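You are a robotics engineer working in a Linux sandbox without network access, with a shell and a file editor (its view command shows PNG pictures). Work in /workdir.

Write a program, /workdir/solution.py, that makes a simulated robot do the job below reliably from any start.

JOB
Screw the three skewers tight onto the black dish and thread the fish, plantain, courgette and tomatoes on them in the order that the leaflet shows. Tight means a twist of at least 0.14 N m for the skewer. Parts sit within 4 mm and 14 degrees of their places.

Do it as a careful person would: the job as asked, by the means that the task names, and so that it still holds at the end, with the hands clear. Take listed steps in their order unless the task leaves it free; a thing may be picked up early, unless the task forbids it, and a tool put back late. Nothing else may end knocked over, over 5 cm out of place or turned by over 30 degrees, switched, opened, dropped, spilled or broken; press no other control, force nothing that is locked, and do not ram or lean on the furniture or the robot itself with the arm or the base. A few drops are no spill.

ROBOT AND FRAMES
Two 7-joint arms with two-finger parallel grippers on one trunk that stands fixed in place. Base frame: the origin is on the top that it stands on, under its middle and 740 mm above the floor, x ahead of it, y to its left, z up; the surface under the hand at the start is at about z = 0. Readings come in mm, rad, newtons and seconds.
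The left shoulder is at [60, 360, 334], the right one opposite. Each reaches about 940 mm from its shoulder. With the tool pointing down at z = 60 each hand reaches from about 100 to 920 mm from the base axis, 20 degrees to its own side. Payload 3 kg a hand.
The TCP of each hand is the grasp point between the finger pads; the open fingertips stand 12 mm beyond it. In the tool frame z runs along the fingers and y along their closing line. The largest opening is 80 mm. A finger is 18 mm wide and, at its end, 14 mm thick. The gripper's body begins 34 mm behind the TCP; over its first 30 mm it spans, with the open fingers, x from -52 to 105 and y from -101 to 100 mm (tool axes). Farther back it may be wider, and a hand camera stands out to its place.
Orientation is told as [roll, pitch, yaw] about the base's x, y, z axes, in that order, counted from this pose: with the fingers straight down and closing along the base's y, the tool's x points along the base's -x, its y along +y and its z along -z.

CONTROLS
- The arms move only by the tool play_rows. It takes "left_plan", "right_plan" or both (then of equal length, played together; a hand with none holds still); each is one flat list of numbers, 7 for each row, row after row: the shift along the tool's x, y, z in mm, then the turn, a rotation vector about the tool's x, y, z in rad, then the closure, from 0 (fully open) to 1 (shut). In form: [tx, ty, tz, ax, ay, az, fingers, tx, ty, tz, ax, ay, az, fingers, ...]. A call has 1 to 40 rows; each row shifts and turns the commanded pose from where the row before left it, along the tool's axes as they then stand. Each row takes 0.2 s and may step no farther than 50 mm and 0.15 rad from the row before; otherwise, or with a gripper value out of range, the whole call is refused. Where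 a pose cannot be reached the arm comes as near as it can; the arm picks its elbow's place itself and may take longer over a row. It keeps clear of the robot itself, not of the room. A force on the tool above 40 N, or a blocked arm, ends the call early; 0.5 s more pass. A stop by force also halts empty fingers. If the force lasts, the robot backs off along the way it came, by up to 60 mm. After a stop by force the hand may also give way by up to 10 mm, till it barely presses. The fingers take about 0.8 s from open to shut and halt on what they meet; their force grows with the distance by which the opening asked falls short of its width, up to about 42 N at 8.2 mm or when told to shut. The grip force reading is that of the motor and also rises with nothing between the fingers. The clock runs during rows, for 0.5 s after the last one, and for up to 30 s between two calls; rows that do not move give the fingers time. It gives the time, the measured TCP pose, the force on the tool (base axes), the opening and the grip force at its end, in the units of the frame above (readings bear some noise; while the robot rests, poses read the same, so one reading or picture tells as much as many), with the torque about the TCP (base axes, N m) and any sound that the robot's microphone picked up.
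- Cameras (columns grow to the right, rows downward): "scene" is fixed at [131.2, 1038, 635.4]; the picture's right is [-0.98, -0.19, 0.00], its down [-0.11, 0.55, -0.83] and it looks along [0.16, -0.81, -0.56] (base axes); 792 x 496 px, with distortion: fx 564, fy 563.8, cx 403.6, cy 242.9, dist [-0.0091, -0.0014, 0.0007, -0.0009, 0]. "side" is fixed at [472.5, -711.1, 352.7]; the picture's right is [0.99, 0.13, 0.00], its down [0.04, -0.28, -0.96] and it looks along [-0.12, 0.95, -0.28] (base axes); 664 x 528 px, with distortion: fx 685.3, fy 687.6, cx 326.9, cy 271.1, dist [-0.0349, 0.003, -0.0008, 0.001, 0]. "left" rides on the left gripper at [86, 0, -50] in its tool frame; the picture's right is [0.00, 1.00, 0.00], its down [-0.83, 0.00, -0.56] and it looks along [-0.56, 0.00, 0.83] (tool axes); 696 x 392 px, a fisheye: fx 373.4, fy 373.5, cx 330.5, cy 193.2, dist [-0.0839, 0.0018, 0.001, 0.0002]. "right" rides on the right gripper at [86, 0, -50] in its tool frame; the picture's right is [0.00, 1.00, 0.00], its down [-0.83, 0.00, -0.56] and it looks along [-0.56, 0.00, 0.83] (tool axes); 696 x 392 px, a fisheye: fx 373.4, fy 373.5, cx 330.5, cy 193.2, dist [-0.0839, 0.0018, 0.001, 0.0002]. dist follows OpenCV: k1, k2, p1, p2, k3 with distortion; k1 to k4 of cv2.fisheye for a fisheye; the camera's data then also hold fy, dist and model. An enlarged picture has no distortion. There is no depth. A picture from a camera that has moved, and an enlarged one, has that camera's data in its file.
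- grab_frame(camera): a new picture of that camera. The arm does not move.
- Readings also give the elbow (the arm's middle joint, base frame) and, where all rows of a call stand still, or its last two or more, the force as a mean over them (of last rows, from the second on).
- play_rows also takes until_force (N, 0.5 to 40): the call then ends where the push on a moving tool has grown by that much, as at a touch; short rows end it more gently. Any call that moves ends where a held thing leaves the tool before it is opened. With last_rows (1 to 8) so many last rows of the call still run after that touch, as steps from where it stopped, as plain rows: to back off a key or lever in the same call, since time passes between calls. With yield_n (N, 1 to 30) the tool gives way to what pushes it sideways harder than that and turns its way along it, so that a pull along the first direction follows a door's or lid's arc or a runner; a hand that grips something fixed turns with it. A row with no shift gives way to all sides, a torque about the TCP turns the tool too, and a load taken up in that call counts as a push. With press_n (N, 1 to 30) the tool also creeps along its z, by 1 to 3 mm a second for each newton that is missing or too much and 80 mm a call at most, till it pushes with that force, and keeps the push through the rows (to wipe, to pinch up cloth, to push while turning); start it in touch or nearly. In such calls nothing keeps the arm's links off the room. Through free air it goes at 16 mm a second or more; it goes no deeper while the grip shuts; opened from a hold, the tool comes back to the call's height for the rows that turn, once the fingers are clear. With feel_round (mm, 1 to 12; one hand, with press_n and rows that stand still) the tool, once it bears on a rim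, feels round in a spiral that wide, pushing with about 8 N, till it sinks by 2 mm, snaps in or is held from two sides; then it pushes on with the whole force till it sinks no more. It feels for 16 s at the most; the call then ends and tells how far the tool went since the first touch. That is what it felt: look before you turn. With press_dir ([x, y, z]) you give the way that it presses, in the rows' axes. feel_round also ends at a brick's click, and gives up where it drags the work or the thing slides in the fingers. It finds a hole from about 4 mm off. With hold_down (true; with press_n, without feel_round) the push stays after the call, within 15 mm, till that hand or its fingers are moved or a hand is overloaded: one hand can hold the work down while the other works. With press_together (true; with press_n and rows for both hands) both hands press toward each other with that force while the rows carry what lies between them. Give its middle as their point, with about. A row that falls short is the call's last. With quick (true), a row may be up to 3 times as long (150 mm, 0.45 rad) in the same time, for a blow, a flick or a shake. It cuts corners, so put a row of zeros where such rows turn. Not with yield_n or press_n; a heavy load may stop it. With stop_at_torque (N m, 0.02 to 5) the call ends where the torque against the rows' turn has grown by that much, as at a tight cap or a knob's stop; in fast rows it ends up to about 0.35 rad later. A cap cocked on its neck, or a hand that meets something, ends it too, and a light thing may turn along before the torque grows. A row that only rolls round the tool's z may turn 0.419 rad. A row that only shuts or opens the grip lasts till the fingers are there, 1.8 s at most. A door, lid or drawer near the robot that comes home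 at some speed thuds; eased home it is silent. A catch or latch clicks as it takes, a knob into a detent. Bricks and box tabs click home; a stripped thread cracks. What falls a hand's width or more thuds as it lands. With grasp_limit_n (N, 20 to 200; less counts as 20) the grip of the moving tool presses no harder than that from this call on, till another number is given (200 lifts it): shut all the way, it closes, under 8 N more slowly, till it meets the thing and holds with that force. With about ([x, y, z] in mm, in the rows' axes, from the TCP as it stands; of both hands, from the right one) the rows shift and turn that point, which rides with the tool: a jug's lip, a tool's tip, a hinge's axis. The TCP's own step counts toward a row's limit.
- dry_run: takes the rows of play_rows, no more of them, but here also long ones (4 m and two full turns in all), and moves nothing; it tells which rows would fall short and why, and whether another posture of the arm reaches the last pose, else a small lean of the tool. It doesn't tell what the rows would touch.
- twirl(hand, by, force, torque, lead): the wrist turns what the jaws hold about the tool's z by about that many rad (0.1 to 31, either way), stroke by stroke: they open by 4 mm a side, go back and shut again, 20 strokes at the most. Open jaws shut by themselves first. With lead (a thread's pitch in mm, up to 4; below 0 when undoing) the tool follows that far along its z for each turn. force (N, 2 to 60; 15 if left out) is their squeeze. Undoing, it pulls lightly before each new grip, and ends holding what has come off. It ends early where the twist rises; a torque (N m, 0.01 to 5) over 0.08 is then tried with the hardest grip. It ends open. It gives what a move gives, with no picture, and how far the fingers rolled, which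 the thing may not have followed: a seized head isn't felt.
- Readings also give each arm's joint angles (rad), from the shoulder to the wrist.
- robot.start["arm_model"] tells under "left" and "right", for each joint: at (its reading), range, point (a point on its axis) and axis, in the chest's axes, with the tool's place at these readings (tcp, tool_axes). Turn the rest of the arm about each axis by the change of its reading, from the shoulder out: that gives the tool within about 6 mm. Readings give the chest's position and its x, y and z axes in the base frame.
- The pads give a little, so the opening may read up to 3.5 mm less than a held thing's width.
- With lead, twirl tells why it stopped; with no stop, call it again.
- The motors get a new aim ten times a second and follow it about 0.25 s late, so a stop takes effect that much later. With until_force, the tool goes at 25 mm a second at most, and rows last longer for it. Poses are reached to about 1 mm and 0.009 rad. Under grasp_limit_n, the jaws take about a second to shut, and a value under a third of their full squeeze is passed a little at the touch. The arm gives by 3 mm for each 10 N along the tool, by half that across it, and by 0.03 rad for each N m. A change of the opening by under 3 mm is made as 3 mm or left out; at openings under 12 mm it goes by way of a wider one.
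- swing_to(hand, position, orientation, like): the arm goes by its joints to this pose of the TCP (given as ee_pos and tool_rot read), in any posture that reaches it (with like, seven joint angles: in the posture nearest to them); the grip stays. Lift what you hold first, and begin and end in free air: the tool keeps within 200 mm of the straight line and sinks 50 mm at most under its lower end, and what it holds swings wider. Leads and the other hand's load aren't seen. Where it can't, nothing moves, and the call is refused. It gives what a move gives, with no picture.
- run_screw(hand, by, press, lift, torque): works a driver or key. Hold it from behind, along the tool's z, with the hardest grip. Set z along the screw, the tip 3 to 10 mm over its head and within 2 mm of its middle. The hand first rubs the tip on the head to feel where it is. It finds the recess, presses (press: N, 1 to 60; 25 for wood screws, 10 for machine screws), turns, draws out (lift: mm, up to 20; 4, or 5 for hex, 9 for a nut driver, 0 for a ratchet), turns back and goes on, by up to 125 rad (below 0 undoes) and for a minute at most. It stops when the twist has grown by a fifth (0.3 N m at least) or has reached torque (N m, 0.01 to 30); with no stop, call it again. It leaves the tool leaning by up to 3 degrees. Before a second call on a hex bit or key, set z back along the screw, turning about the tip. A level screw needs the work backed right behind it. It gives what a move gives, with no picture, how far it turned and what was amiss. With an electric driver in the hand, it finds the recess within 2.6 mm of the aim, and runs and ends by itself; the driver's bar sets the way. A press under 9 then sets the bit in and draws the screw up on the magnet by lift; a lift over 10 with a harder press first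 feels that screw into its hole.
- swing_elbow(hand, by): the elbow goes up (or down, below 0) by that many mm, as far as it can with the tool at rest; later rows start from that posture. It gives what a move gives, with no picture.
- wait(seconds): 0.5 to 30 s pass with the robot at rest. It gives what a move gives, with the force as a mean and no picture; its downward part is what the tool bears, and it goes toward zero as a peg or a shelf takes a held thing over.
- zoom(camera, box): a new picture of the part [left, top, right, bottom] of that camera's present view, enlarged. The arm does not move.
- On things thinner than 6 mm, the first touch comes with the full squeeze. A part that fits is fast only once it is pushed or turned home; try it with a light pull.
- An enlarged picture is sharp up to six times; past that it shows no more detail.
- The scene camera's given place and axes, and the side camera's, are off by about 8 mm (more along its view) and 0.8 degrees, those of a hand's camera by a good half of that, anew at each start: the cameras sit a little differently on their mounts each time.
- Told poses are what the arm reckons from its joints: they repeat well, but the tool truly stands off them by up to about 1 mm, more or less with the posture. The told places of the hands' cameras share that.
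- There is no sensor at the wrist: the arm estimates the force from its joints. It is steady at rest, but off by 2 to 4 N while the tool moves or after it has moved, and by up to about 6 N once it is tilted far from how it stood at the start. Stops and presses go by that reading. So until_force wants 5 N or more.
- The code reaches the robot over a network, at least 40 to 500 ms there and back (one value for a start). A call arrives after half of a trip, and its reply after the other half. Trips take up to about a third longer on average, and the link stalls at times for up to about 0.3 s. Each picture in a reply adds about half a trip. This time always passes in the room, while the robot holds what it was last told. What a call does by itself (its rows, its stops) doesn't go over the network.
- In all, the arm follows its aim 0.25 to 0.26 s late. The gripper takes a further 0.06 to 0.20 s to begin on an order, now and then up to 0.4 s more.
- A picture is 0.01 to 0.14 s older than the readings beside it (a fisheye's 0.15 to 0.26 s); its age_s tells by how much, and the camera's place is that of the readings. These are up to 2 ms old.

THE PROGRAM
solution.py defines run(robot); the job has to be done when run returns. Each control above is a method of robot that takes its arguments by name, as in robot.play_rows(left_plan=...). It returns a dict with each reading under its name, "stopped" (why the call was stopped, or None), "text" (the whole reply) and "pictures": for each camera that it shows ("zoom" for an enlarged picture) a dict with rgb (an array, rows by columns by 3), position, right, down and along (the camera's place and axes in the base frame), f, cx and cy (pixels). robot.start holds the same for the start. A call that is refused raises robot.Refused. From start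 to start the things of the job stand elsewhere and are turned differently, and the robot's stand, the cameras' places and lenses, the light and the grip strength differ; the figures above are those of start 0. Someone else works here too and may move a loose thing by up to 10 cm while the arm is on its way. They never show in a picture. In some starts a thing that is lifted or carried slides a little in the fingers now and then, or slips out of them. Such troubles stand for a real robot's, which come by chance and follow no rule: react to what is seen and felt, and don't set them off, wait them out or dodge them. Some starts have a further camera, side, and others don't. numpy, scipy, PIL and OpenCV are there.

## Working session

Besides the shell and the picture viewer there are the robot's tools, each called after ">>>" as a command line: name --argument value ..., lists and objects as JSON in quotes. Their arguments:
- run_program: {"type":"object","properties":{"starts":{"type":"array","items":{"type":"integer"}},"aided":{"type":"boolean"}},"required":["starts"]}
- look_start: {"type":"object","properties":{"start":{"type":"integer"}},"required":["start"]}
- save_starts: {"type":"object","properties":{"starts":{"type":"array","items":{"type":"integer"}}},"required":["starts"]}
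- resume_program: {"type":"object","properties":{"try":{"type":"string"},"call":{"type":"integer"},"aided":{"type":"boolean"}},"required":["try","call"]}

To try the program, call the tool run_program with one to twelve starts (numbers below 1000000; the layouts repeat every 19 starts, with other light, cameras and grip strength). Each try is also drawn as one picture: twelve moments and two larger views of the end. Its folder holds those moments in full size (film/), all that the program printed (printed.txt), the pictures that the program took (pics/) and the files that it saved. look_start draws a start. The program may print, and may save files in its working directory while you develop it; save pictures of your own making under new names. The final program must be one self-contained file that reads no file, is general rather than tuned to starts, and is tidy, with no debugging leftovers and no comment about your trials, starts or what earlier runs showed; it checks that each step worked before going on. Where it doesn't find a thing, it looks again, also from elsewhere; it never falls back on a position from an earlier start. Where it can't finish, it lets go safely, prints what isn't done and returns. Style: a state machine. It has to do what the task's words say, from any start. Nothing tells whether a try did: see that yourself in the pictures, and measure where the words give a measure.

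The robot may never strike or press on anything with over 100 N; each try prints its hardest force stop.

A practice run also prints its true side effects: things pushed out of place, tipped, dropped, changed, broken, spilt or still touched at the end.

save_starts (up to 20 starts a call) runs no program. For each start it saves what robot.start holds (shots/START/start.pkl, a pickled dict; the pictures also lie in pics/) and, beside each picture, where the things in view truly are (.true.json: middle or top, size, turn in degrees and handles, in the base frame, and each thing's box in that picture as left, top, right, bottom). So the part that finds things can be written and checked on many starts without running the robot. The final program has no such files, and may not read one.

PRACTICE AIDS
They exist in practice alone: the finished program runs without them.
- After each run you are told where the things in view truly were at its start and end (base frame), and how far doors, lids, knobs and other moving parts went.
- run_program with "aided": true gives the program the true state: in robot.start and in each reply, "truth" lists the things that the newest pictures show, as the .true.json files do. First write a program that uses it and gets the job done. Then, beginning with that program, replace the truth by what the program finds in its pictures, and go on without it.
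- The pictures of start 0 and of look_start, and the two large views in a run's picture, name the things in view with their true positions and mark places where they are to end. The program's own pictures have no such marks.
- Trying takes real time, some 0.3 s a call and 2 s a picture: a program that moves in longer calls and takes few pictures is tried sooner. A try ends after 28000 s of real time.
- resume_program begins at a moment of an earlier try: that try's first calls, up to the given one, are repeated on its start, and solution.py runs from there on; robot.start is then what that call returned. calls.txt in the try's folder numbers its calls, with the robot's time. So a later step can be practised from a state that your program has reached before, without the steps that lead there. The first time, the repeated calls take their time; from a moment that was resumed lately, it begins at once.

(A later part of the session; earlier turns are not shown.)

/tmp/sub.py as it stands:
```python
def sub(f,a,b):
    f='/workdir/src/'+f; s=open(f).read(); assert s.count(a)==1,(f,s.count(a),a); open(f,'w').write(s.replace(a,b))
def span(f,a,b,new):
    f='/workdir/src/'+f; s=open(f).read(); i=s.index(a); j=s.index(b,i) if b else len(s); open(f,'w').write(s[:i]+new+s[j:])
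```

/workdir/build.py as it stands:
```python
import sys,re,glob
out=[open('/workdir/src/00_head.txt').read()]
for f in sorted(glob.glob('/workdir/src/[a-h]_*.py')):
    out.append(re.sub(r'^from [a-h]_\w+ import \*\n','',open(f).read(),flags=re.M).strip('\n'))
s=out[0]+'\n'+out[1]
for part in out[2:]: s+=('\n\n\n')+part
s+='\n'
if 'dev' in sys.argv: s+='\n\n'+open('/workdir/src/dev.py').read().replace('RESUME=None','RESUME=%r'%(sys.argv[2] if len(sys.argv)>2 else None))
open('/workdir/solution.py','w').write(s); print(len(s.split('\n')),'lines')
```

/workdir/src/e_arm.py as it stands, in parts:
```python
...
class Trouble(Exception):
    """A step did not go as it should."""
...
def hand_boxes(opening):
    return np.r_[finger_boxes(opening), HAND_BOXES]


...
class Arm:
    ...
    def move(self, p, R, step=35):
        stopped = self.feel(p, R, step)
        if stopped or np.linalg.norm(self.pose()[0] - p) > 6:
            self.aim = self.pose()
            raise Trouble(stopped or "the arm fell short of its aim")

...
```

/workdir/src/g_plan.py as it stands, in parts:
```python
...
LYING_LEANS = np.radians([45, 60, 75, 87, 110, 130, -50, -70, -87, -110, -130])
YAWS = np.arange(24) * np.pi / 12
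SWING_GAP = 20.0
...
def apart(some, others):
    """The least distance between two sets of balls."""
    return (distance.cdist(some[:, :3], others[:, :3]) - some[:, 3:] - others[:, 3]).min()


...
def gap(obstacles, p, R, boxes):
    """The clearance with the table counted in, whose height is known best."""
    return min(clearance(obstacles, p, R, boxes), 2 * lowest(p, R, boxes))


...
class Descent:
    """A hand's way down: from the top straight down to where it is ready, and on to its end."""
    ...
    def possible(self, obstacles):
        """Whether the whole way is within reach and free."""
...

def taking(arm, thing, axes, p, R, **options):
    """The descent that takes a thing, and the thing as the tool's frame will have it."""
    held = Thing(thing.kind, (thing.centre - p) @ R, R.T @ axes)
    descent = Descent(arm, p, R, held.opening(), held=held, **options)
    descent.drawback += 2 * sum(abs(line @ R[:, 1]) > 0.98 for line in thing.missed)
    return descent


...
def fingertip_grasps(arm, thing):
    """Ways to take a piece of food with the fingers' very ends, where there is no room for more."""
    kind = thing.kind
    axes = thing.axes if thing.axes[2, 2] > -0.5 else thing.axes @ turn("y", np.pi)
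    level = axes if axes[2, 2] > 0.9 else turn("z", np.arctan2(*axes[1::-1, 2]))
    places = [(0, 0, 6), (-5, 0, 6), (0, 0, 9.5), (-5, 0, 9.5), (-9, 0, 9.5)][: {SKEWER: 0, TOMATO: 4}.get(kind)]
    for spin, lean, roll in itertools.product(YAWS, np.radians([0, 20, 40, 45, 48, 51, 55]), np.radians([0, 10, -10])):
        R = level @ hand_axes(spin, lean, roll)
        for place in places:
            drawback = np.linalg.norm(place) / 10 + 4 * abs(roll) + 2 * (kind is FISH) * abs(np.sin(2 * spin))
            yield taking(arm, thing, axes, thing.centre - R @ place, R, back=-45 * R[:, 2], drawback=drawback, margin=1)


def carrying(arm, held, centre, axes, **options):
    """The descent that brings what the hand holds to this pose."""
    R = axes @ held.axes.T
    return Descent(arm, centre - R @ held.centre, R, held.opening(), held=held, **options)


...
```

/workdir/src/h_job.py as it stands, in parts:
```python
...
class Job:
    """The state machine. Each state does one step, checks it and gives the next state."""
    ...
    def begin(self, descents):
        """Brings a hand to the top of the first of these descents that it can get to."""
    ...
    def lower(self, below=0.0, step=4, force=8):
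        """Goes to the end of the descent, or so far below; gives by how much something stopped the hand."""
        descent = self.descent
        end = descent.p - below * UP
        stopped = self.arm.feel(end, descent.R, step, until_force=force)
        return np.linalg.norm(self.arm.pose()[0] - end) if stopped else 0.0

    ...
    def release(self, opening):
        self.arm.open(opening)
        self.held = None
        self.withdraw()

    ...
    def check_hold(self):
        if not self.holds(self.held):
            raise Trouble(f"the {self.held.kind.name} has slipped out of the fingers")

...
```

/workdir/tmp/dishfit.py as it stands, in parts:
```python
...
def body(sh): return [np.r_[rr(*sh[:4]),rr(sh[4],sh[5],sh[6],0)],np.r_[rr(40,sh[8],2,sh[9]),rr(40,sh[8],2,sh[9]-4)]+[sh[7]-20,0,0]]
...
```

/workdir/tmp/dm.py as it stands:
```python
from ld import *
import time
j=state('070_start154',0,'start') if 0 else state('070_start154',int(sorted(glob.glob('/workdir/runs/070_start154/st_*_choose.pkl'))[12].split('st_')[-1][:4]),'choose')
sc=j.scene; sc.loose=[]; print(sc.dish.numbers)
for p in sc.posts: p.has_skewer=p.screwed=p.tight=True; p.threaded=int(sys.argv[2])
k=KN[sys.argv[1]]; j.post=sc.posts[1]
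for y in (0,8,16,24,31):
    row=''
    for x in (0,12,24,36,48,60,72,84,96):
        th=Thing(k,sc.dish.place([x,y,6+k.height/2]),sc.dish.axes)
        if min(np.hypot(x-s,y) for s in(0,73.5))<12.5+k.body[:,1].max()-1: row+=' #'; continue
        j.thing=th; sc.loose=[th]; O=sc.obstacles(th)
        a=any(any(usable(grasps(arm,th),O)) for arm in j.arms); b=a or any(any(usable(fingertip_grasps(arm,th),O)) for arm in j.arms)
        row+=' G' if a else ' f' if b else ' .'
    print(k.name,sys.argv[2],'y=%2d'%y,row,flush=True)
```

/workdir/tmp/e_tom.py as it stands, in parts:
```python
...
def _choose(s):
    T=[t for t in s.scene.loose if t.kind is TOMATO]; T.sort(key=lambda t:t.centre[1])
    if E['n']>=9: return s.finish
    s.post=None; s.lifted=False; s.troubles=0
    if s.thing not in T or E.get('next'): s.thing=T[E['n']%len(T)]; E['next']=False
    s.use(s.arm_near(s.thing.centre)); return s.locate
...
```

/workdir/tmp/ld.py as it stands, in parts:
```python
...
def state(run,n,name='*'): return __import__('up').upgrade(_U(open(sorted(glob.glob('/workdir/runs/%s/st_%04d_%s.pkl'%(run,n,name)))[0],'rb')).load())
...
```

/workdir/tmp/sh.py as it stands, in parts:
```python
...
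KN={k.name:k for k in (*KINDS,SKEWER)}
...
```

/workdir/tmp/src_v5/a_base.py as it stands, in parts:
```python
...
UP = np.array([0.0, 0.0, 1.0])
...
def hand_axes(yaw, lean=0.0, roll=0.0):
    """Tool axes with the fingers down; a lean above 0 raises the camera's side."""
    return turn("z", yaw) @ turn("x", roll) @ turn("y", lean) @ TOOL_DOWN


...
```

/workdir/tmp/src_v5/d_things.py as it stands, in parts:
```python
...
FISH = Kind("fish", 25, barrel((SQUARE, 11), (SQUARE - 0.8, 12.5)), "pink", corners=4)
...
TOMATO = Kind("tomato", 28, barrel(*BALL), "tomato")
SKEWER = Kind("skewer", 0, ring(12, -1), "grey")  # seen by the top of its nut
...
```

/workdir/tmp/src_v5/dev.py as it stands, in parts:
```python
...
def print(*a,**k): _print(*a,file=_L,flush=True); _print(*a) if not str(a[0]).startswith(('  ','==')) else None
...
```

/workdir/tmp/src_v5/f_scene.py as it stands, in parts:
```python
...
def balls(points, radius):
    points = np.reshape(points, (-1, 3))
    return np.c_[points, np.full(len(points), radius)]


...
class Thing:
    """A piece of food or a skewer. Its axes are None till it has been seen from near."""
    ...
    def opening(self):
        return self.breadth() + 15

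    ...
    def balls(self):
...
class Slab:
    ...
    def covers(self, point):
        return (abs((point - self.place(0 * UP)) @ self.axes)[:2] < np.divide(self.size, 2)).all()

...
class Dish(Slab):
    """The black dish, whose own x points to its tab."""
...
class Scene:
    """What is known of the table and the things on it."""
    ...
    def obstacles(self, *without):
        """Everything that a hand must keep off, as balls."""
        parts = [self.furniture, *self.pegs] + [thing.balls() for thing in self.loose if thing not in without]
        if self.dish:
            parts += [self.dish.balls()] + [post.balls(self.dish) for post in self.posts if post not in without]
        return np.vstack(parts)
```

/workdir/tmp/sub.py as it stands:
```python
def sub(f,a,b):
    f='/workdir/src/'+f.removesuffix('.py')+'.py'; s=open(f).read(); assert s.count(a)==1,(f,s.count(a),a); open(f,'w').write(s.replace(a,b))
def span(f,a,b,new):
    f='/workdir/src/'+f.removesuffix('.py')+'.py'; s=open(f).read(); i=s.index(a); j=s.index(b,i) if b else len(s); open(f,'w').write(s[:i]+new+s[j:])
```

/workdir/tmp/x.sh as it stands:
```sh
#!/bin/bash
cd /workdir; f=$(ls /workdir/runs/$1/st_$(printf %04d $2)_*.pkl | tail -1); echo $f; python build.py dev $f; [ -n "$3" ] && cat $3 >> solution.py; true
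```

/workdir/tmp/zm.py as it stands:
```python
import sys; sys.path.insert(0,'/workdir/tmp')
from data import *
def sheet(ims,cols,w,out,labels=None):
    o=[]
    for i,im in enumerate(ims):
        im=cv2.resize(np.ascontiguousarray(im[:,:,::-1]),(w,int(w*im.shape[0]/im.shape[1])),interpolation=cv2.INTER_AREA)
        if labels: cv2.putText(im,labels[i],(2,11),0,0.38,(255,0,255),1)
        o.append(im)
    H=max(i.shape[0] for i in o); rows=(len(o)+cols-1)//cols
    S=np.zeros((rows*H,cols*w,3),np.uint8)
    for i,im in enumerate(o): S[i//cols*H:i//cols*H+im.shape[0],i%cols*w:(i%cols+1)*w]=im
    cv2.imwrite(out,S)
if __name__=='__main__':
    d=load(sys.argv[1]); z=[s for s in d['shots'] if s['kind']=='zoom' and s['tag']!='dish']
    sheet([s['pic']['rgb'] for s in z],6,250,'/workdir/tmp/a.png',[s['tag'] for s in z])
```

```bash
cd /workdir/tmp && export OMP_NUM_THREADS=1 && cat > dm2.py <<'E'
from ld import *
j=state('070_start154',int(sorted(glob.glob('/workdir/runs/070_start154/st_*_choose.pkl'))[12].split('st_')[-1][:4]),'choose')
sc=j.scene; sc.loose=[]; sc.dish=Dish(0,0,0)
for p in sc.posts: p.has_skewer=p.screwed=p.tight=True; p.threaded=int(sys.argv[2])
k=KN[sys.argv[1]]
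O=np.vstack([sc.dish.balls()]+[p.balls(sc.dish) for p in sc.posts])
boxes=hand_boxes(np.ptp(k.body[:,1])+15)
for x,y in [(9,28),(0,31),(0,38),(12,31),(24,24),(36,0),(36,12),(36,20),(48,24),(60,31),(72,31),(84,31),(96,20),(100,0)]:
    if min(np.hypot(x-s,y) for s in(0,73.5))<12.5+k.body[:,1].max()-1: continue
    c=np.array([x,y,6+k.height/2]); best={}
    for px,pz in [(0,6),(-5,6),(-7,8),(-5,9.5),(-9,9.5),(-9,12),(-12,12)]:
        r=[]
        for lean in (0,30,45,50,55,60,63,66,69,72,76):
            for yaw in list(range(-120,-59,10))+[-180,-150,-135,-45,-30,0]:
                R=hand_axes(np.radians(yaw+180),np.radians(lean)); p=c-R@[px,0,pz]
                g=gap(O,p,R,boxes)
                if g>=1: r.append((round(g,1),lean,yaw))
        best[px,pz]=(len(r),max(r)) if r else None
    print((x,y),{a:b for a,b in best.items() if b},flush=True)
E
time timeout 550 python dm2.py tomato 4
```

```text
(9, 28) {(-7, 8): (7, (np.float64(2.9), 63, -100)), (-5, 9.5): (4, (np.float64(4.4), 63, -100)), (-9, 9.5): (6, (np.float64(5.7), 66, -100)), (-9, 12): (8, (np.float64(7.3), 66, -100)), (-12, 12): (11, (np.float64(6.6), 66, -100))}
(0, 31) {(-5, 6): (3, (np.float64(3.5), 63, -90)), (-7, 8): (10, (np.float64(5.5), 63, -90)), (-5, 9.5): (6, (np.float64(6.7), 63, -90)), (-9, 9.5): (11, (np.float64(7.0), 63, -90)), (-9, 12): (15, (np.float64(9.5), 63, -90)), (-12, 12): (18, (np.float64(10.6), 66, -90))}
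(0, 38) {(-5, 6): (8, (np.float64(4.3), 60, -90)), (-7, 8): (15, (np.float64(6.9), 63, -90)), (-5, 9.5): (8, (np.float64(6.2), 60, -90)), (-9, 9.5): (19, (np.float64(9.1), 63, -90)), (-9, 12): (22, (np.float64(10.3), 60, -90)), (-12, 12): (29, (np.float64(12.6), 63, -90))}
(12, 31) {(-5, 6): (4, (np.float64(3.5), 63, -90)), (-7, 8): (8, (np.float64(6.0), 63, -100)), (-5, 9.5): (8, (np.float64(5.8), 63, -90)), (-9, 9.5): (9, (np.float64(6.4), 66, -100)), (-9, 12): (9, (np.float64(8.4), 66, -100)), (-12, 12): (13, (np.float64(8.5), 66, -110))}
(24, 24) {(-5, 9.5): (1, (np.float64(1.0), 63, -90))}
(36, 0) {}
(36, 12) {}
(36, 20) {}
(48, 24) {}
(60, 31) {(-5, 6): (2, (np.float64(2.6), 63, -80)), (-7, 8): (7, (np.float64(4.6), 63, -80)), (-5, 9.5): (6, (np.float64(5.1), 63, -80)), (-9, 9.5): (7, (np.float64(6.4), 66, -80)), (-9, 12): (11, (np.float64(7.6), 66, -80)), (-12, 12): (14, (np.float64(7.3), 66, -80))}
(72, 31) {(-7, 8): (5, (np.float64(2.2), 63, -80)), (-5, 9.5): (2, (np.float64(2.4), 63, -90)), (-9, 9.5): (10, (np.float64(3.7), 66, -90)), (-9, 12): (15, (np.float64(4.5), 66, -90)), (-12, 12): (19, (np.float64(6.5), 69, -90))}
(84, 31) {(-9, 9.5): (8, (np.float64(1.3), 66, -100)), (-9, 12): (16, (np.float64(2.3), 66, -90)), (-12, 12): (21, (np.float64(5.0), 69, -110))}
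(96, 20) {(-9, 9.5): (6, (np.float64(1.7), 66, -110)), (-9, 12): (8, (np.float64(3.1), 66, -110)), (-12, 12): (12, (np.float64(5.1), 69, -120))}
real	0m20.065s
user	0m17.461s
sys	0m2.577s
```

```bash
cd /workdir && ls -d runs/*156* runs/*175*; tail -25 runs/07*_start156/log.txt | cut -c1-220; ls runs/082_start178; tail -5 runs/082_start178/calls.txt; cat tmp/cp.py
```

```text
runs/070_start156
runs/074_start175
   dish [174.81  79.53   6.23] d [-0.68 -1.49 -0.01] q 0.20
   [('toma', 394, 72), ('fish', 320, 277), ('plan', 289, -68)]
== #1596 t=2762 cpu=131 choose right 
choose: no courgette is to be seen
== #1596 t=2762 cpu=131 recover right 
== #1597 t=2766 cpu=131 survey right 
   POSTURE [ 0.01 -0.02 -0.48  1.82 -0.13  2.05 -0.18] [-0.48 -0.01  0.    1.82 -0.13  2.06 -0.19]
   dish [174.41  83.7    6.21] d [-3.07  3.3  -0.03] q 0.22
   [('toma', 394, 74), ('plan', 287, -68), ('fish', 320, 277)]
== #1622 t=2804 cpu=134 choose left 
choose: no courgette is to be seen
== #1622 t=2804 cpu=134 recover left 
== #1623 t=2808 cpu=134 survey left 
   dish [174.58  82.87   6.21] d [-2.87  1.46 -0.01] q 0.22
   [('plan', 288, -68), ('toma', 394, 74), ('fish', 320, 276)]
== #1648 t=2845 cpu=137 choose right 
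choose: no courgette is to be seen
== #1648 t=2845 cpu=137 recover right 
== #1649 t=2848 cpu=137 survey right 
   [('plan', 288, -68), ('toma', 394, 74), ('fish', 320, 276)]
== #1649 t=2848 cpu=137 finish right 
== #1650 t=2852 cpu=137 report right 
Not done: skewer 1 lacks courgette, tomato.
Not done: skewer 2 lacks fish.
Not done: skewer 3 lacks plantain.
calls.txt
film
film.png
pics
printed.txt
solution.py
1171 2028.2 s wait
1172 2028.5 s grab_frame
1173 2028.9 s zoom
1174 2038.8 s swing_to
1175 2041.6 s swing_to
# cp.py cols w RUN a b [zoom|frame] : pictures of a clean run by call number
import sys,glob,os,cv2; sys.path.insert(0,'/workdir/tmp')
from zm import sheet
def pics(run):
    r='/workdir/runs/'+run
    calls=[(int(l.split()[0]),l.split()[3]) for l in open(r+'/calls.txt') if l.split()[3] in('grab_frame','zoom')]
    fs=sorted([f for f in glob.glob(r+'/pics/*.png') if not os.path.basename(f).startswith('000_')],key=lambda f:int(os.path.basename(f).split('_')[0]))
    assert len(fs)==len(calls),(len(fs),len(calls))
    return [(n,c,f) for (n,c),f in zip(calls,fs)]
if __name__=='__main__':
    cols,w,run,a,b,*k=sys.argv[1:]
    P=[p for p in pics(run) if int(a)<=p[0]<=int(b) and (not k or (p[1]=='zoom')==(k[0]=='zoom'))]
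    sheet([cv2.imread(f)[...,::-1] for _,_,f in P],int(cols),int(w),'/workdir/tmp/a.png',['#%d %s'%(n,os.path.basename(f)) for n,_,f in P])
```

```bash
cd /workdir && ls runs/082_start178/film runs/082_start178/pics | head -30; python - <<'E'
import cv2
a=cv2.imread('start0/pics/000_side.png'); b=cv2.imread('start0/pics/000_scene.png'); print(a.shape,b.shape)
import numpy as np
cv2.imwrite('tmp/a.png',np.hstack([cv2.resize(a,None,fx=1.2,fy=1.2)[:595],cv2.resize(b,None,fx=1.2,fy=1.2)[:595]]))
E
```

```text
runs/082_start178/film:
00_0s.png
01_48s.png
02_85s.png
03_136s.png
04_227s.png
05_476s.png
06_695s.png
07_951s.png
08_1177s.png
09_1452s.png
10_1698s.png
11_2042s.png

runs/082_start178/pics:
000_left.json
000_left.png
000_right.json
000_right.png
000_scene.json
000_scene.png
000_side.json
000_side.png
007_left.json
007_left.png
011_left.json
011_left.png
015_left.json
015_left.png
018_left.json
(528, 664, 3) (496, 792, 3)
```

View /workdir/tmp/a.png

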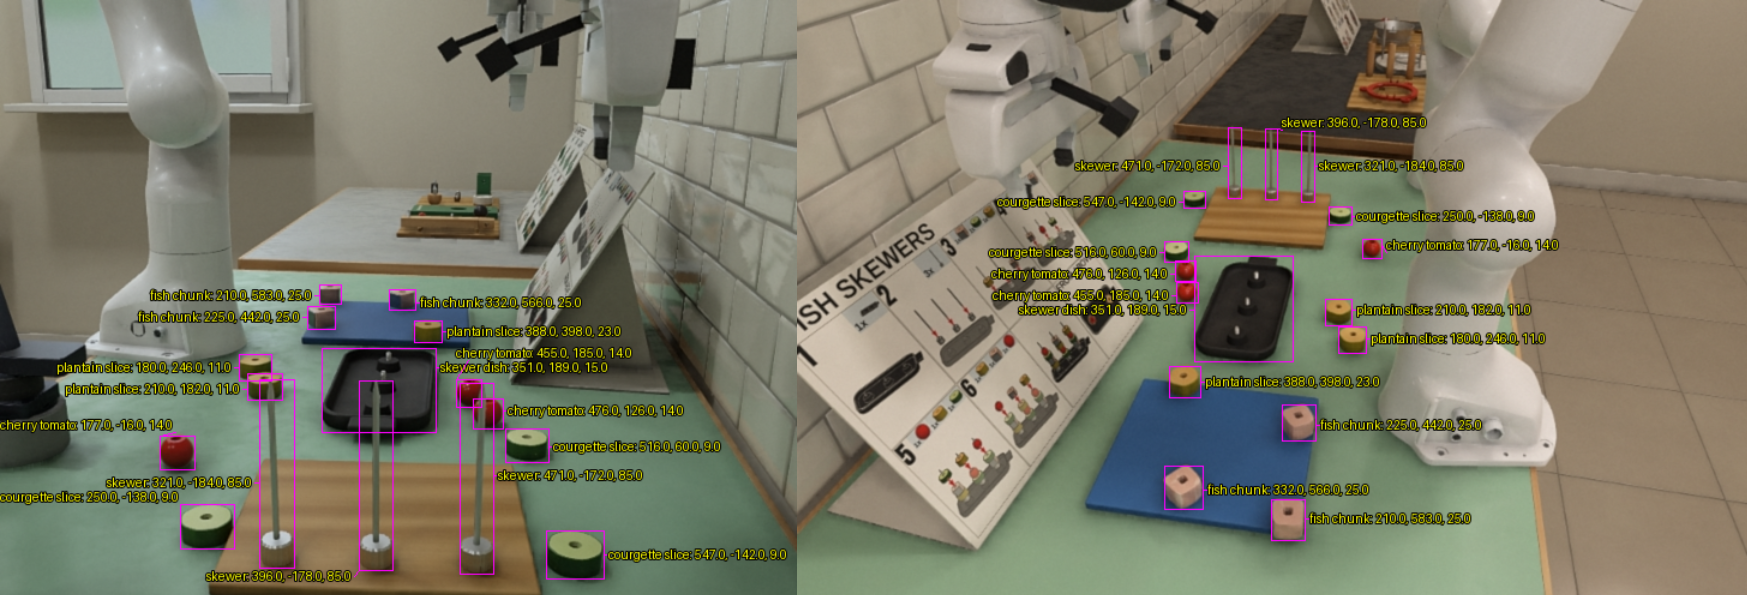

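```bash
cd /workdir/tmp && export OMP_NUM_THREADS=1 && cat > p1.py <<'E'
from sub import *
sub('g_plan','''def taking(arm, thing, axes, p, R, **options):
    """The descent that takes a thing, and the thing as the tool's frame will have it."""
    held = Thing(thing.kind, (thing.centre - p) @ R, R.T @ axes)
    descent = Descent(arm, p, R, held.opening(), held=held, **options)
''','''def taking(arm, thing, axes, p, R, narrower=0, **options):
    """The descent that takes a thing, and the thing as the tool's frame will have it."""
    held = Thing(thing.kind, (thing.centre - p) @ R, R.T @ axes)
    descent = Descent(arm, p, R, held.opening() - narrower, held=held, **options)
''')
span('g_plan','    places = [(0, 0, 6), (-5','\n\ndef carrying','''    places = [(0, 0, 6), (-5, 0, 6), (-7, 0, 8), (0, 0, 9.5), (-5, 0, 9.5), (-9, 0, 9.5)]
    for spin, lean, roll in itertools.product(YAWS, FINGERTIP_LEANS, np.radians([0, 10, -10])):
        R = level @ hand_axes(spin, lean, roll)
        for place in places[: {SKEWER: 0, TOMATO: 5}.get(kind)]:
            drawback = np.linalg.norm(place) / 10 + 4 * abs(roll) + 2 * (kind is FISH) * abs(np.sin(2 * spin))
            p = thing.centre - R @ place
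            yield taking(arm, thing, axes, p, R, narrower=6, back=-45 * R[:, 2], drawback=drawback, margin=1)
''')
sub('g_plan','YAWS = np.arange','FINGERTIP_LEANS = np.radians([0, 20, 40, 45, 48, 51, 55, 59, 63, 66])\nYAWS = np.arange')
E
python p1.py; (timeout 560 python dm.py tomato 4 > dm_t.txt &) ; timeout 560 python dm.py courgette 3; cat dm_t.txt
```

```text
[361.08 -78.67   4.7 ]
courgette 3 y= 0  # # # . # # # # #
courgette 3 y= 8  # # # . # # # # #
courgette 3 y=16  # # # . # # # # #
courgette 3 y=24  # # f f f # # # f
courgette 3 y=31  # f f G G f # . f
[361.08 -78.67   4.7 ]
tomato 4 y= 0  # # # . # # # # #
tomato 4 y= 8  # # # . # # # # #
tomato 4 y=16  # # . . . # # # .
```

```bash
cd /workdir && cat tmp/dm_t.txt; for r in runs/074_* runs/080_* runs/081_*; do echo $r $(grep -c . $r/log.txt) $(grep -m1 calibrated $r/log.txt | grep -o '\[[^]]*\] \[(' | head -1) $(grep '== .* choose' $r/log.txt | tail -7 | head -4| awk '{print $2}' | tr '\n' ' '); done; cat tmp/e_stop.py
```

```text
[361.08 -78.67   4.7 ]
tomato 4 y= 0  # # # . # # # # #
tomato 4 y= 8  # # # . # # # # #
tomato 4 y=16  # # . . . # # # .
runs/074_start171 573 [350.49 201.13 4.76] [( #911 #938 #975 #1013
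runs/074_start172 606 [271.14 -11.38 2.75] [( #1023 #1060 #1113 #1155
runs/074_start173 47 [354.53 -79.37 4.73] [(
runs/074_start174 685 [233.41 -93.34 4.72] [( #1137 #1219 #1255 #1332
runs/074_start175 636 [178.77 86.58 6.24] [( #1151 #1159 #1167 #1175
runs/074_start176 569 [354.95 -75.49 4.72] [( #857 #895 #951 #992
runs/080_start1001 456 [335.99 199.53 4.71] [( #641 #680 #709 #748
runs/080_start1004 707 [375.93 14.13 4.75] [( #1242 #1317 #1389 #1419
runs/080_start1030 431 [178.35 85.76 -0.05] [( #556 #600 #637 #674
runs/080_start1034 448 [361.52 -96.15 4.82] [( #627 #664 #700 #739
runs/080_start1083 419 [350.53 201.47 4.76] [( #533 #577 #617 #654
runs/080_start173 514 [354.62 -79.27 4.73] [( #725 #764 #805 #850
runs/081_start1020 5333 [335.34 199.99 4.71] [(
runs/081_start1092 6212 [304.52 14.81 4.83] [(

Job.choose=lambda s: None
```

```bash
cd /workdir && cat > tmp/e_dish.py <<'E'

import random as _random
_rng=_random.Random(_t.time_ns()); X=dict(n=0,first=None)
_carry=Job.carry
def _c2(s):
    if X['first'] is None: X['first']=D['n']
    if D.get('dropped') or not s.post or X['n']>=6: return _carry(s)
    s.check_hold(); dish=s.scene.dish; ds=[]
    for _ in range(60):
        side=_rng.choice([1,-1]); R=hand_axes(dish.numbers[2]+side*np.pi/2+_rng.uniform(-.15,.15),np.radians(_rng.uniform(55,66)))
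        c=dish.place([_rng.uniform(-90,90),side*_rng.uniform(30,38),32])
        d=Descent(s.arm,c-R@s.held.centre,R,s.held.opening(),back=-45*R[:,2],held=s.held)
        load=Thing(s.held.kind,c,R@s.held.axes).balls()
        if apart(load,s.scene.obstacles(s.thing))>1: ds.append(d)
    O=s.scene.obstacles(s.thing)
    if not s.begin(d for d in ds if d.possible(O)): log('NO DROP'); return _carry(s)
    d=s.descent; s.arm.move(d.ready,d.R); s.lower(); s.check_hold(); s.release(d.opening); D['dropped']=True; X['n']+=1
    D['robot'].grab_frame(camera='scene')
    k=s.thing.kind; T=[(((np.array(t['centre'])-dish.place([0,0,0]))@dish.axes).round(),t['tilt']) for t in D['truth'] if k.name in t['name'] and t['centre'][2]<42]
    print('DROP',k.name,[p.threaded for p in s.scene.posts],[t for t in T if abs(t[0][0])<130 and abs(t[0][1])<70]); raise Trouble('dropped on purpose')
_c2.__name__='carry'; Job.carry=_c2
_po=Scene.put_on
def _put_on(s,post,thing):
    j=D['job']
    if D.get('dropped'): print('RECOVERED',thing.kind.name,'troubles',j.troubles)
    D['dropped']=False; j.troubles=0; _po(s,post,thing)
Scene.put_on=_put_on
_mr=Job.make_room
def _mr2(s):
    r=_mr(s)
    if s.thing and s.thing.failures>=6 and s.scene.dish.covers(s.thing.centre): print('GIVE UP'); return None
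    return r
_mr2.__name__='make_room'; Job.make_room=_mr2
MOST_TROUBLES=6
E
cat tmp/dm_t.txt; grep '== .* choose' runs/080_start1083/log.txt | tail -8; tmp/x.sh 080_start1083 577 tmp/e_dish.py
```

```text
[361.08 -78.67   4.7 ]
tomato 4 y= 0  # # # . # # # # #
tomato 4 y= 8  # # # . # # # # #
tomato 4 y=16  # # . . . # # # .
tomato 4 y=24  # # f f . . # # .
== #474 t=904 cpu=21 choose left ('courgette', array([ 250., -137.,    9.]), 2)
== #533 t=981 cpu=23 choose left ('fish', array([209., 584.,  25.]), 0)
== #577 t=1040 cpu=25 choose left ('tomato', array([475., 127.,  14.]), 2)
== #617 t=1097 cpu=27 choose right ('plantain', array([210., 183.,  11.]), 1)
== #654 t=1146 cpu=28 choose right ('courgette', array([ 547., -140.,    9.]), 0)
== #694 t=1206 cpu=30 choose left ('plantain', array([180., 247.,  11.]), 2)
== #741 t=1265 cpu=31 choose left ('tomato', array([177., -15.,  14.]), 0)
== #795 t=1332 cpu=33 choose left ('fish', array([224., 442.,  25.]), 1)
/workdir/runs/080_start1083/st_0577_choose.pkl
2244 lines
```

>>> resume_program --try "080_start1083" --call 577 --aided true

```text
start 1083: the program ran to its end; ended at 1921 s after 613 calls; force stops 0; side effects: none; picture: runs/083_start1083/film.png
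truly, at the start (base frame, mm): skewer dish middle [351.0, 189.0, 15.0], turned -87.0 degrees; plantain slice middle [210.0, 182.0, 11.0], turned -19.0 degrees; fish chunk middle [332.0, 566.0, 25.0], turned -36.0 degrees; courgette slice middle [547.0, -141.0, 9.0], turned 56.0 degrees; cherry tomato middle [177.0, -16.0, 14.0], turned -35.0 degrees; courgette slice middle [250.0, -138.0, 9.0], turned 88.0 degrees; cherry tomato middle [476.0, 126.0, 14.0], turned -15.0 degrees; plantain slice middle [180.0, 246.0, 11.0], turned 16.0 degrees; fish chunk middle [225.0, 442.0, 25.0], turned -53.0 degrees; fish chunk middle [210.0, 583.0, 25.0], turned -78.0 degrees; courgette slice middle [516.0, 60.0, 9.0], turned 60.0 degrees; cherry tomato middle [455.0, 185.0, 14.0], turned 117.0 degrees; plantain slice middle [388.0, 398.0, 23.0], turned -11.0 degrees; skewer middle [322.0, -184.0, 85.0], turned -85.0 degrees; skewer middle [396.0, -178.0, 85.0], turned -85.0 degrees; skewer middle [471.0, -172.0, 85.0], turned -85.0 degrees
truly, at the end (base frame, mm): skewer dish middle [360.0, 185.0, 15.0], turned -84.0 degrees; plantain slice middle [366.0, 122.0, 117.0], turned 168.0 degrees; fish chunk middle [366.0, 123.0, 49.0], turned -88.0 degrees; courgette slice middle [351.0, 271.0, 91.0], turned 87.0 degrees; cherry tomato middle [352.0, 271.0, 113.0], turned 58.0 degrees; courgette slice middle [366.0, 122.0, 70.0], turned 47.0 degrees; cherry tomato middle [366.0, 123.0, 92.0], turned -17.0 degrees; plantain slice middle [180.0, 246.0, 11.0], turned 16.0 degrees; fish chunk middle [358.0, 197.0, 94.0], turned -85.0 degrees; fish chunk middle [352.0, 271.0, 70.0], turned -81.0 degrees; courgette slice middle [360.0, 198.0, 45.0], turned 64.0 degrees; cherry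 tomato middle [359.0, 198.0, 67.0], turned 20.0 degrees; plantain slice middle [351.0, 271.0, 47.0], turned -87.0 degrees; skewer middle [359.0, 197.0, 91.0], turned -50.0 degrees; skewer middle [351.0, 272.0, 91.0], turned 69.0 degrees; skewer middle [366.0, 123.0, 91.0], turned -51.0 degrees
DROP plantain [2, 2, 3] [(array([63., 43., 25.]), 90)]
carry: dropped on purpose
RECOVERED plantain troubles 1
DROP courgette [2, 3, 3] [(array([ 16., -35.,  27.]), 60)]
carry: dropped on purpose
inspect: the courgette is not on its post
RECOVERED courgette troubles 1.25
DROP plantain [3, 3, 3] []
carry: dropped on purpose
inspect: the plantain is not on its post
RECOVERED plantain troubles 1.25
inspect: the fish is not on its post
locate: the fish is not where it was
locate: the fish is not where it was
locate: the fish is not where it was
locate: the fish is not where it was
locate: the fish is not where it was
locate: the fish is not where it was
Not done: skewer 2 lacks fish.
```

```bash
cd /workdir && grep -v '^   eased' runs/083_start1083/log.txt | cut -c1-200 | head -150
```

```text
== #577 t=0 cpu=1 choose left ('tomato', array([475., 127.,  14.]), 2)
== #578 t=1045 cpu=1 locate right ('plantain', array([208., 182.,  11.]), 1)
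   POSTURE [0.47 0.01 0.72 2.42 0.98 0.55 1.42] [1.19 0.01 0.   2.42 1.   0.55 1.41]
   fit 2 [210.4 181.7  11.3] tilt 0 yaw 53 q 0.82 || err [ 0.4 -0.3  0.3] tilt 0 yaw -19.0
   resting_pose plantain [210.3 181.8  10.5] d [-0.1  0.1  0. ] tilt 0 yaw 53 q 0.80 || err [ 0.3 -0.2 -0.5] tilt 0 yaw -19.0
== #587 t=1056 cpu=1 pick right ('plantain', array([210., 182.,  11.]), 1)
   descent right [210. 182.  17.] yaw 68 lean -0 roll 0 (array([0., 0., 6.]), array([ 0.,  0., -1.]))
   pick plantain [210.1 184.   10.5] d [-0.2  2.2  0. ] tilt 0 yaw 53 q 0.51 || err [ 0.1  2.  -0.5] tilt 0 yaw -19.0
   #594 play_rows {'until_force': 8} [209.5, 182.9, 16.8] F [2.1, 0.7, -1.3] Tz 0.03 op 56.0 0.0  
   #595 play_rows {'grasp_limit_n': 20} [209.5, 182.9, 16.9] F [2.1, 0.8, -1.2] Tz 0.02 op 40.3 21.0  
   descent right [395. 146.  35.] yaw -0 lean 64 roll 0 (array([-0.3,  0. ,  6.4]), array([ 0.,  0., -1.]))
   #601 play_rows {'until_force': 8} [395.6, 145.9, 35.5] F [1.9, 1.1, -1.8] Tz 0.16 op 40.3 20.9  
DROP plantain [2, 2, 3] [(array([63., 43., 25.]), 90)]
carry: dropped on purpose
== #605 t=1087 cpu=2 recover right ('plantain', array([210., 183.,  11.]), 1)
== #606 t=1088 cpu=2 inspect right ('plantain', array([210., 183.,  11.]), 1)
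   askew -36 dish -87 err [  3.2 -73.6  45. ] tilt 0 yaw -90.0
   inspect plantain [350.2 199.4  92. ] d [0. 0. 0.] tilt 0 yaw -123 q 0.00 || err [  3.2 -73.6  45. ] tilt 0 yaw -90.0
   askew 31 dish -87 err [  3.2 -73.6  45. ] tilt 0 yaw -90.0
   inspect plantain [350.2 199.4  92. ] d [0. 0. 0.] tilt 0 yaw -56 q 0.00 || err [  3.2 -73.6  45. ] tilt 0 yaw -90.0
   askew 0 dish -87 err [  3.2 -73.6  45. ] tilt 0 yaw -90.0
   inspect plantain [346.3 198.4  86.2] d [-4.  -1.  -5.8] tilt 0 yaw -87 q 0.32 || err [ -0.7 -74.6  39.2] tilt 0 yaw -90.0
RECOVERED plantain troubles 1
   TRUTH inspect [([351.0, 186.0, 15.0], -87.0, 0), ([350.0, 199.0, 45.0], 60.0, 0), ([350.0, 199.0, 67.0], 16.0, 0), ([351.0, 198.0, 91.0], -54.0, 0)]
== #617 t=1097 cpu=3 choose right ('plantain', array([210., 183.,  11.]), 1)
== #617 t=1097 cpu=3 locate right ('courgette', array([ 546., -141.,   11.]), 0)
   fit 2 [ 546.4 -140.2    9.3] tilt 1 yaw -143 q 0.79 || err [-0.6  0.8  0.3] tilt 0 yaw 56.0
   resting_pose courgette [ 546.4 -140.     8.5] d [-0.   0.1  0. ] tilt 0 yaw -143 q 0.76 || err [-0.6  1.  -0.5] tilt 0 yaw 56.0
== #626 t=1107 cpu=3 pick right ('courgette', array([ 546., -140.,    9.]), 0)
   descent right [ 546. -140.   15.] yaw 22 lean -0 roll 0 (array([ 0., -0.,  6.]), array([ 0.,  0., -1.]))
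   pick courgette [ 548.1 -140.1    8.5] d [ 1.7 -0.1  0. ] tilt 0 yaw -143 q 0.57 || err [ 1.1  0.9 -0.5] tilt 0 yaw 56.0
   #633 play_rows {'until_force': 8} [547.4, -139.5, 14.5] F [0.8, 1.3, -2.1] Tz -0.02 op 57.0 0.1  
   #634 play_rows {'grasp_limit_n': 20} [547.4, -139.5, 14.5] F [0.7, 1.4, -1.9] Tz -0.01 op 40.5 17.9  
   descent right [311. 185.  35.] yaw -169 lean 60 roll 0 (array([ 0.4, -0. ,  6. ]), array([ 0.,  0., -1.]))
   #640 play_rows {'until_force': 8} [308.7, 184.6, 34.2] F [1.2, 1.1, -0.7] Tz -0.25 op 40.5 17.5  
DROP courgette [2, 3, 3] [(array([ 16., -35.,  27.]), 60)]
carry: dropped on purpose
== #644 t=1139 cpu=5 recover right ('courgette', array([ 547., -140.,    9.]), 0)
== #645 t=1140 cpu=5 inspect right ('courgette', array([ 547., -140.,    9.]), 0)
   inspect courgette [346.7 272.8  91. ] d [0. 0. 0.] tilt 0 yaw -87 q 0.00 || err [-5.3 73.8 46. ] tilt 0 yaw 60.0
   inspect courgette [346.7 272.8  91. ] d [0. 0. 0.] tilt 0 yaw -87 q 0.00 || err [-5.3 73.8 46. ] tilt 0 yaw 60.0
   inspect courgette [349.5 272.7  92.1] d [ 2.8 -0.1  1.1] tilt 0 yaw -87 q 0.15 || err [-2.5 73.7 47.1] tilt 0 yaw 60.0
inspect: the courgette is not on its post
   TRUTH inspect [([347.0, 273.0, 70.0], -82.0, 0), ([347.0, 273.0, 47.0], -90.0, 0), ([347.0, 273.0, 91.0], 66.0, 0)]
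== #657 t=1153 cpu=5 survey right ('courgette', array([ 547., -140.,    9.]), 0)
   POSTURE [-0.72 -0.01  0.24  1.82 -0.13  2.05 -0.2 ] [-0.48 -0.01  0.    1.82 -0.13  2.06 -0.19]
   dish [348.73 198.84   4.76] d [-0.28  2.14 -0.  ] q 0.31
   [('plan', 397, 137), ('cour', 315, 183), ('fish', 225, 442), ('toma', 176, -17)]
== #684 t=1191 cpu=7 choose left 
== #684 t=1191 cpu=7 locate left ('courgette', array([315., 183.,  17.]), 0)
   fit 2 [314.7 183.3  27.8] tilt 60 yaw 176 q 0.75 || err [-1.3  1.3  0.8] tilt 60 yaw -123.0
== #692 t=1200 cpu=8 pick left ('courgette', array([315., 183.,  28.]), 0)
   descent right [315. 182.  37.] yaw -168 lean 44 roll -10 (array([-6.3, -0. ,  6.4]), array([-0.26, -0.  , -0.97]))
   pick courgette [313.7 181.7  27.8] d [-1.  -1.6  0. ] tilt 60 yaw 176 q 0.70 || err [-2.3 -0.3  0.8] tilt 60 yaw -123.0
   #700 play_rows {'until_force': 8} [314.7, 180.5, 37.5] F [1.5, 0.7, -1.1] Tz -0.21 op 57.1 0.0  
   #701 play_rows {'grasp_limit_n': 20} [314.5, 180.6, 37.5] F [1.5, 0.8, -0.9] Tz -0.23 op 40.0 17.5  
== #703 t=1228 cpu=10 carry right ('courgette', array([314., 182.,  28.]), 0)
   descent right [342. 265. 134.] yaw 62 lean -15 roll -0 (array([-6.9, -0. ,  7.1]), array([-0.26, -0.  , -0.97]))
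== #705 t=1231 cpu=10 align right ('courgette', array([314., 182.,  28.]), 0)
   dish [351.14 197.7    4.76] d [ 2.42 -1.14  0.01] q 0.90
   dish [350.81 198.23   4.76] d [-0.33  0.53 -0.01] q 0.90
== #711 t=1236 cpu=10 thread right ('courgette', array([314., 182.,  28.]), 0)
   #713 play_rows {'until_force': 6} [344.3, 264.5, 182.0] F [1.3, 1.4, 0.4] Tz -0.09 op 39.1 18.9 stopped in row 7 (right hand): the force on the tool changed by as much as was asked; the commanded p
   depth -5.5 off [0.8 0.5] STOP
   #716 play_rows {'until_force': 6} [342.0, 261.4, 184.0] F [1.4, 1.9, 0.7] Tz -0.05 op 39.1 18.2 stopped in row 5 (right hand): the force on the tool changed by as much as was asked; the commanded p
   depth -7.4 off [-1.4 -2.7] STOP
   #720 play_rows {'until_force': 6} [345.6, 268.0, 169.3] F [0.4, 2.2, 3.0] Tz -0.09 op 38.9 18.0  
   depth 7.3 off [2.1 3.9] 
   #721 play_rows {'until_force': 6} [345.4, 268.0, 169.2] F [0.9, 1.8, -1.7] Tz -0.04 op 39.1 18.5 stopped in row 2 (right hand): the force on the tool changed by as much as was asked; the commanded 
   depth 7.4 off [1.9 3.9] STOP
== #724 t=1254 cpu=10 inspect right ('courgette', array([314., 182.,  28.]), 0)
   inspect courgette [345.6 270.6  95.5] d [-1.8 -1.   4.5] tilt 0 yaw -87 q 0.91 || err [-1.4 -2.4  4.5] tilt 0 yaw 84.0
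RECOVERED courgette troubles 1.25
   TRUTH inspect [([347.0, 273.0, 91.0], 84.0, 0), ([348.0, 273.0, 70.0], -84.0, 0), ([347.0, 273.0, 47.0], -90.0, 0), ([347.0, 273.0, 91.0], 66.0, 0)]
== #728 t=1255 cpu=10 choose right ('courgette', array([314., 182.,  28.]), 0)
== #728 t=1255 cpu=10 locate right ('plantain', array([397., 137.,  17.]), 2)
   fit 2 [395.2 138.3  30.5] tilt 90 yaw -93 q 0.86 || err [-0.8  0.3  5.5] tilt 90 yaw -93.0
== #737 t=1266 cpu=11 pick right ('plantain', array([395., 138.,  30.]), 2)
   descent right [395. 139.  36.] yaw -3 lean 45 roll -5 (array([-4.3, -0. ,  4.2]), array([-0.71,  0.  , -0.71]))
   pick plantain [397.1 138.3  30.5] d [1.9 0.  0. ] tilt 90 yaw -93 q 0.88 || err [1.1 0.3 5.5] tilt 90 yaw -93.0
   #744 play_rows {'until_force': 8} [396.0, 138.9, 36.2] F [1.2, 0.9, -2.0] Tz 0.15 op 53.6 0.0  
   #745 play_rows {'grasp_limit_n': 20} [396.4, 138.7, 36.1] F [1.8, 1.0, -1.7] Tz 0.21 op 37.8 20.3  
   descent right [315. 180.  37.] yaw -176 lean 58 roll 0 (array([-3.9, -0. ,  4.1]), array([-0.71,  0.  , -0.71]))
   #752 play_rows {'until_force': 8} [296.6, 178.7, 50.3] F [2.6, 1.8, 3.1] Tz -0.33 op 37.7 20.4 stopped in row 9 (right hand): the force on the tool changed by as much as was asked; the commanded po
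DROP plantain [3, 3, 3] []
carry: dropped on purpose
== #756 t=1300 cpu=14 recover right ('plantain', array([396., 138.,  30.]), 2)
== #757 t=1302 cpu=14 inspect right ('plantain', array([396., 138.,  30.]), 2)
   askew 6 dish -87 err [ 99.2 -39.2 106. ] tilt 180 yaw 111.0
   inspect plantain [354.2 124.8 117. ] d [0. 0. 0.] tilt 0 yaw -81 q 0.00 || err [ 99.2 -39.2 106. ] tilt 180 yaw 111.0
   askew -8 dish -87 err [ 99.2 -39.2 106. ] tilt 180 yaw 111.0
   inspect plantain [354.2 124.8 117. ] d [0. 0. 0.] tilt 0 yaw -95 q 0.00 || err [ 99.2 -39.2 106. ] tilt 180 yaw 111.0
   askew -25 dish -87 err [ 99.2 -39.2 106. ] tilt 180 yaw 111.0
   inspect plantain [354.2 124.8 117. ] d [0. 0. 0.] tilt 0 yaw -112 q 0.00 || err [ 99.2 -39.2 106. ] tilt 180 yaw 111.0
inspect: the plantain is not on its post
   TRUTH inspect [([366.0, 123.0, 49.0], -88.0, 0), ([366.0, 123.0, 70.0], 47.0, 0), ([366.0, 123.0, 92.0], -17.0, 0), ([366.0, 123.0, 91.0], -51.0, 0)]
== #768 t=1317 cpu=14 survey right ('plantain', array([396., 138.,  30.]), 2)
   dish [356.73 199.37   4.81] d [-1.6   3.62  0.01] q 0.33
   [('plan', 254, 165), ('toma', 178, -15), ('fish', 224, 441)]
== #795 t=1355 cpu=17 choose left 
== #796 t=1361 cpu=17 locate right ('plantain', array([254., 165.,  11.]), 2)
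   POSTURE [0.63 0.02 0.45 2.39 0.94 0.61 1.36] [1.08 0.02 0.   2.39 0.96 0.62 1.35]
   POSTURE [ 0.39 -0.01  0.24  2.51  1.34  1.13  0.71] [ 0.63 -0.01  0.    2.51  1.34  1.13  0.72]
   fit 2 [255.3 164.   11.8] tilt 1 yaw 3 q 0.85 || err [0.3 0.  0.8] tilt 180 yaw 111.0
   resting_pose plantain [255.2 164.2  10.5] d [-0.   0.2  0. ] tilt 0 yaw 3 q 0.80 || err [ 0.2  0.2 -0.5] tilt 180 yaw 111.0
== #804 t=1371 cpu=17 pick right ('plantain', array([255., 164.,  11.]), 2)
   descent right [255. 164.  17.] yaw 33 lean 0 roll 0 (array([-0., -0.,  6.]), array([-0., -0., -1.]))
   pick plantain [256.3 166.   10.5] d [1.1 1.8 0. ] tilt 0 yaw 3 q 0.55 || err [ 1.3  2.  -0.5] tilt 180 yaw 111.0
   #811 play_rows {'until_force': 8} [256.0, 165.1, 16.4] F [1.9, 0.8, -1.4] Tz -0.04 op 53.3 0.1  
   #812 play_rows {'grasp_limit_n': 20} [256.0, 165.1, 16.4] F [1.6, 0.8, -1.5] Tz -0.04 op 39.3 21.1  
== #814 t=1390 cpu=18 carry right ('plantain', array([256., 165.,  11.]), 2)
   descent right [364. 126. 134.] yaw 90 lean -0 roll -0 (array([ 0.2, -0. ,  5.9]), array([-0., -0., -1.]))
== #816 t=1392 cpu=18 align right ('plantain', array([256., 165.,  11.]), 2)
   dish [358.71 196.88   4.82] d [ 1.98 -2.5   0.  ] q 0.69
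   dish [358.73 196.71   4.81] d [ 0.02 -0.16 -0.  ] q 0.73
== #822 t=1397 cpu=18 thread right ('plantain', array([256., 165.,  11.]), 2)
   #825 play_rows {'until_force': 6} [365.7, 123.6, 168.5] F [0.9, 0.1, 0.0] Tz -0.1 op 39.3 21.0  
   depth 10.9 off [-0.3 -0.1] 
   #826 play_rows {'until_force': 6} [366.1, 123.6, 133.6] F [0.1, 0.8, -1.7] Tz -0.19 op 39.3 20.7  
   depth 45.8 off [ 0.1 -0.1] 
== #829 t=1410 cpu=18 inspect right ('plantain', array([256., 165.,  11.]), 2)
   askew 2 dish -84 err [0.1 1.6 0. ] tilt 180 yaw 168.0
   inspect plantain [365.7 121.1 122.2] d [-0.4 -2.5  5.2] tilt 0 yaw -82 q 0.72 || err [-0.3 -0.9  5.2] tilt 180 yaw 168.0
RECOVERED plantain troubles 1.25
   TRUTH inspect [([366.0, 122.0, 117.0], 168.0, 180), ([366.0, 123.0, 49.0], -88.0, 0), ([366.0, 122.0, 70.0], 47.0, 0), ([366.0, 123.0, 92.0], -17.0, 0), ([366.0, 123.0, 91.0], -51.0, 0)]
== #833 t=1411 cpu=18 choose right ('plantain', array([256., 165.,  11.]), 2)
== #834 t=1418 cpu=18 locate left ('tomato', array([178., -15.,  18.]), 0)
   fit 2 [176.2 -14.7  13.4] tilt 1 yaw -70 q 0.93 || err [-0.8  1.3 -0.6] tilt 0 yaw -35.0
   resting_pose tomato [176.2 -14.9  14. ] d [ 0.  -0.2  0. ] tilt 0 yaw -70 q 0.91 || err [-0.8  1.1 -0. ] tilt 0 yaw -35.0
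== #842 t=1433 cpu=19 pick left ('tomato', array([176., -15.,  14.]), 0)
   descent left [176. -15.  16.] yaw -55 lean 15 roll -0 (array([-0.5, -0. ,  1.9]), array([ 0.26, -0.  , -0.97]))
   pick tomato [176.6 -14.6  14. ] d [0.3 0.2 0. ] tilt 0 yaw -70 q 0.96 || err [-0.4  1.4 -0. ] tilt 0 yaw -35.0
   #849 play_rows {'until_force': 8} [175.6, -15.1, 16.1] F [0.8, 0.1, 2.8] Tz -0.07 op 47.0 0.0  
   no descent
   NO DROP
== #857 t=1459 cpu=22 carry left ('tomato', array([176., -15.,  14.]), 0)
   descent left [351. 270. 134.] yaw 36 lean 15 roll -0 (array([-0.8, -0. ,  1.5]), array([ 0.26, -0.  , -0.97]))
== #859 t=1464 cpu=22 align left ('tomato', array([176., -15.,  14.]), 0)
   dish [358.29 197.67   4.81] d [-0.44  0.96 -0.  ] q 0.84
   dish [358.19 198.02   4.81] d [-0.1   0.35  0.  ] q 0.87
== #865 t=1469 cpu=22 thread left ('tomato', array([176., -15.,  14.]), 0)
   slide 0.6 grip 31.5 1.8 err [-1.  -0.1 -0.1] tilt 0 yaw 56.0
   #871 play_rows {'until_force': 6} [350.7, 271.3, 168.3] F [-0.3, -0.7, 1.6] Tz 0.08 op 31.5 1.8  
   depth 10.3 off [0.1 0.3] 
   slide 0.9 grip 31.5 1.6 err [-1.  -0.5 -0.2] tilt 0 yaw 56.0
   #874 play_rows {'until_force': 6} [351.2, 271.5, 134.8] F [-1.6, -1.2, 1.1] Tz 0.15 op 31.2 0.7  
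   depth 43.8 off [0.6 0.5] 
== #877 t=1486 cpu=22 inspect left ('tomato', array([176., -15.,  14.]), 0)
   inspect tomato [350.  272.1 115.2] d [-0.9  1.   1.7] tilt 0 yaw -84 q 0.95 || err [-2.   1.1  2.2] tilt 0 yaw 58.0
   TRUTH inspect [([351.0, 271.0, 91.0], 87.0, 0), ([352.0, 271.0, 113.0], 58.0, 0), ([352.0, 271.0, 70.0], -81.0, 0), ([351.0, 271.0, 47.0], -87.0, 0), ([351.0, 272.0, 91.0], 69.0, 0)]
```

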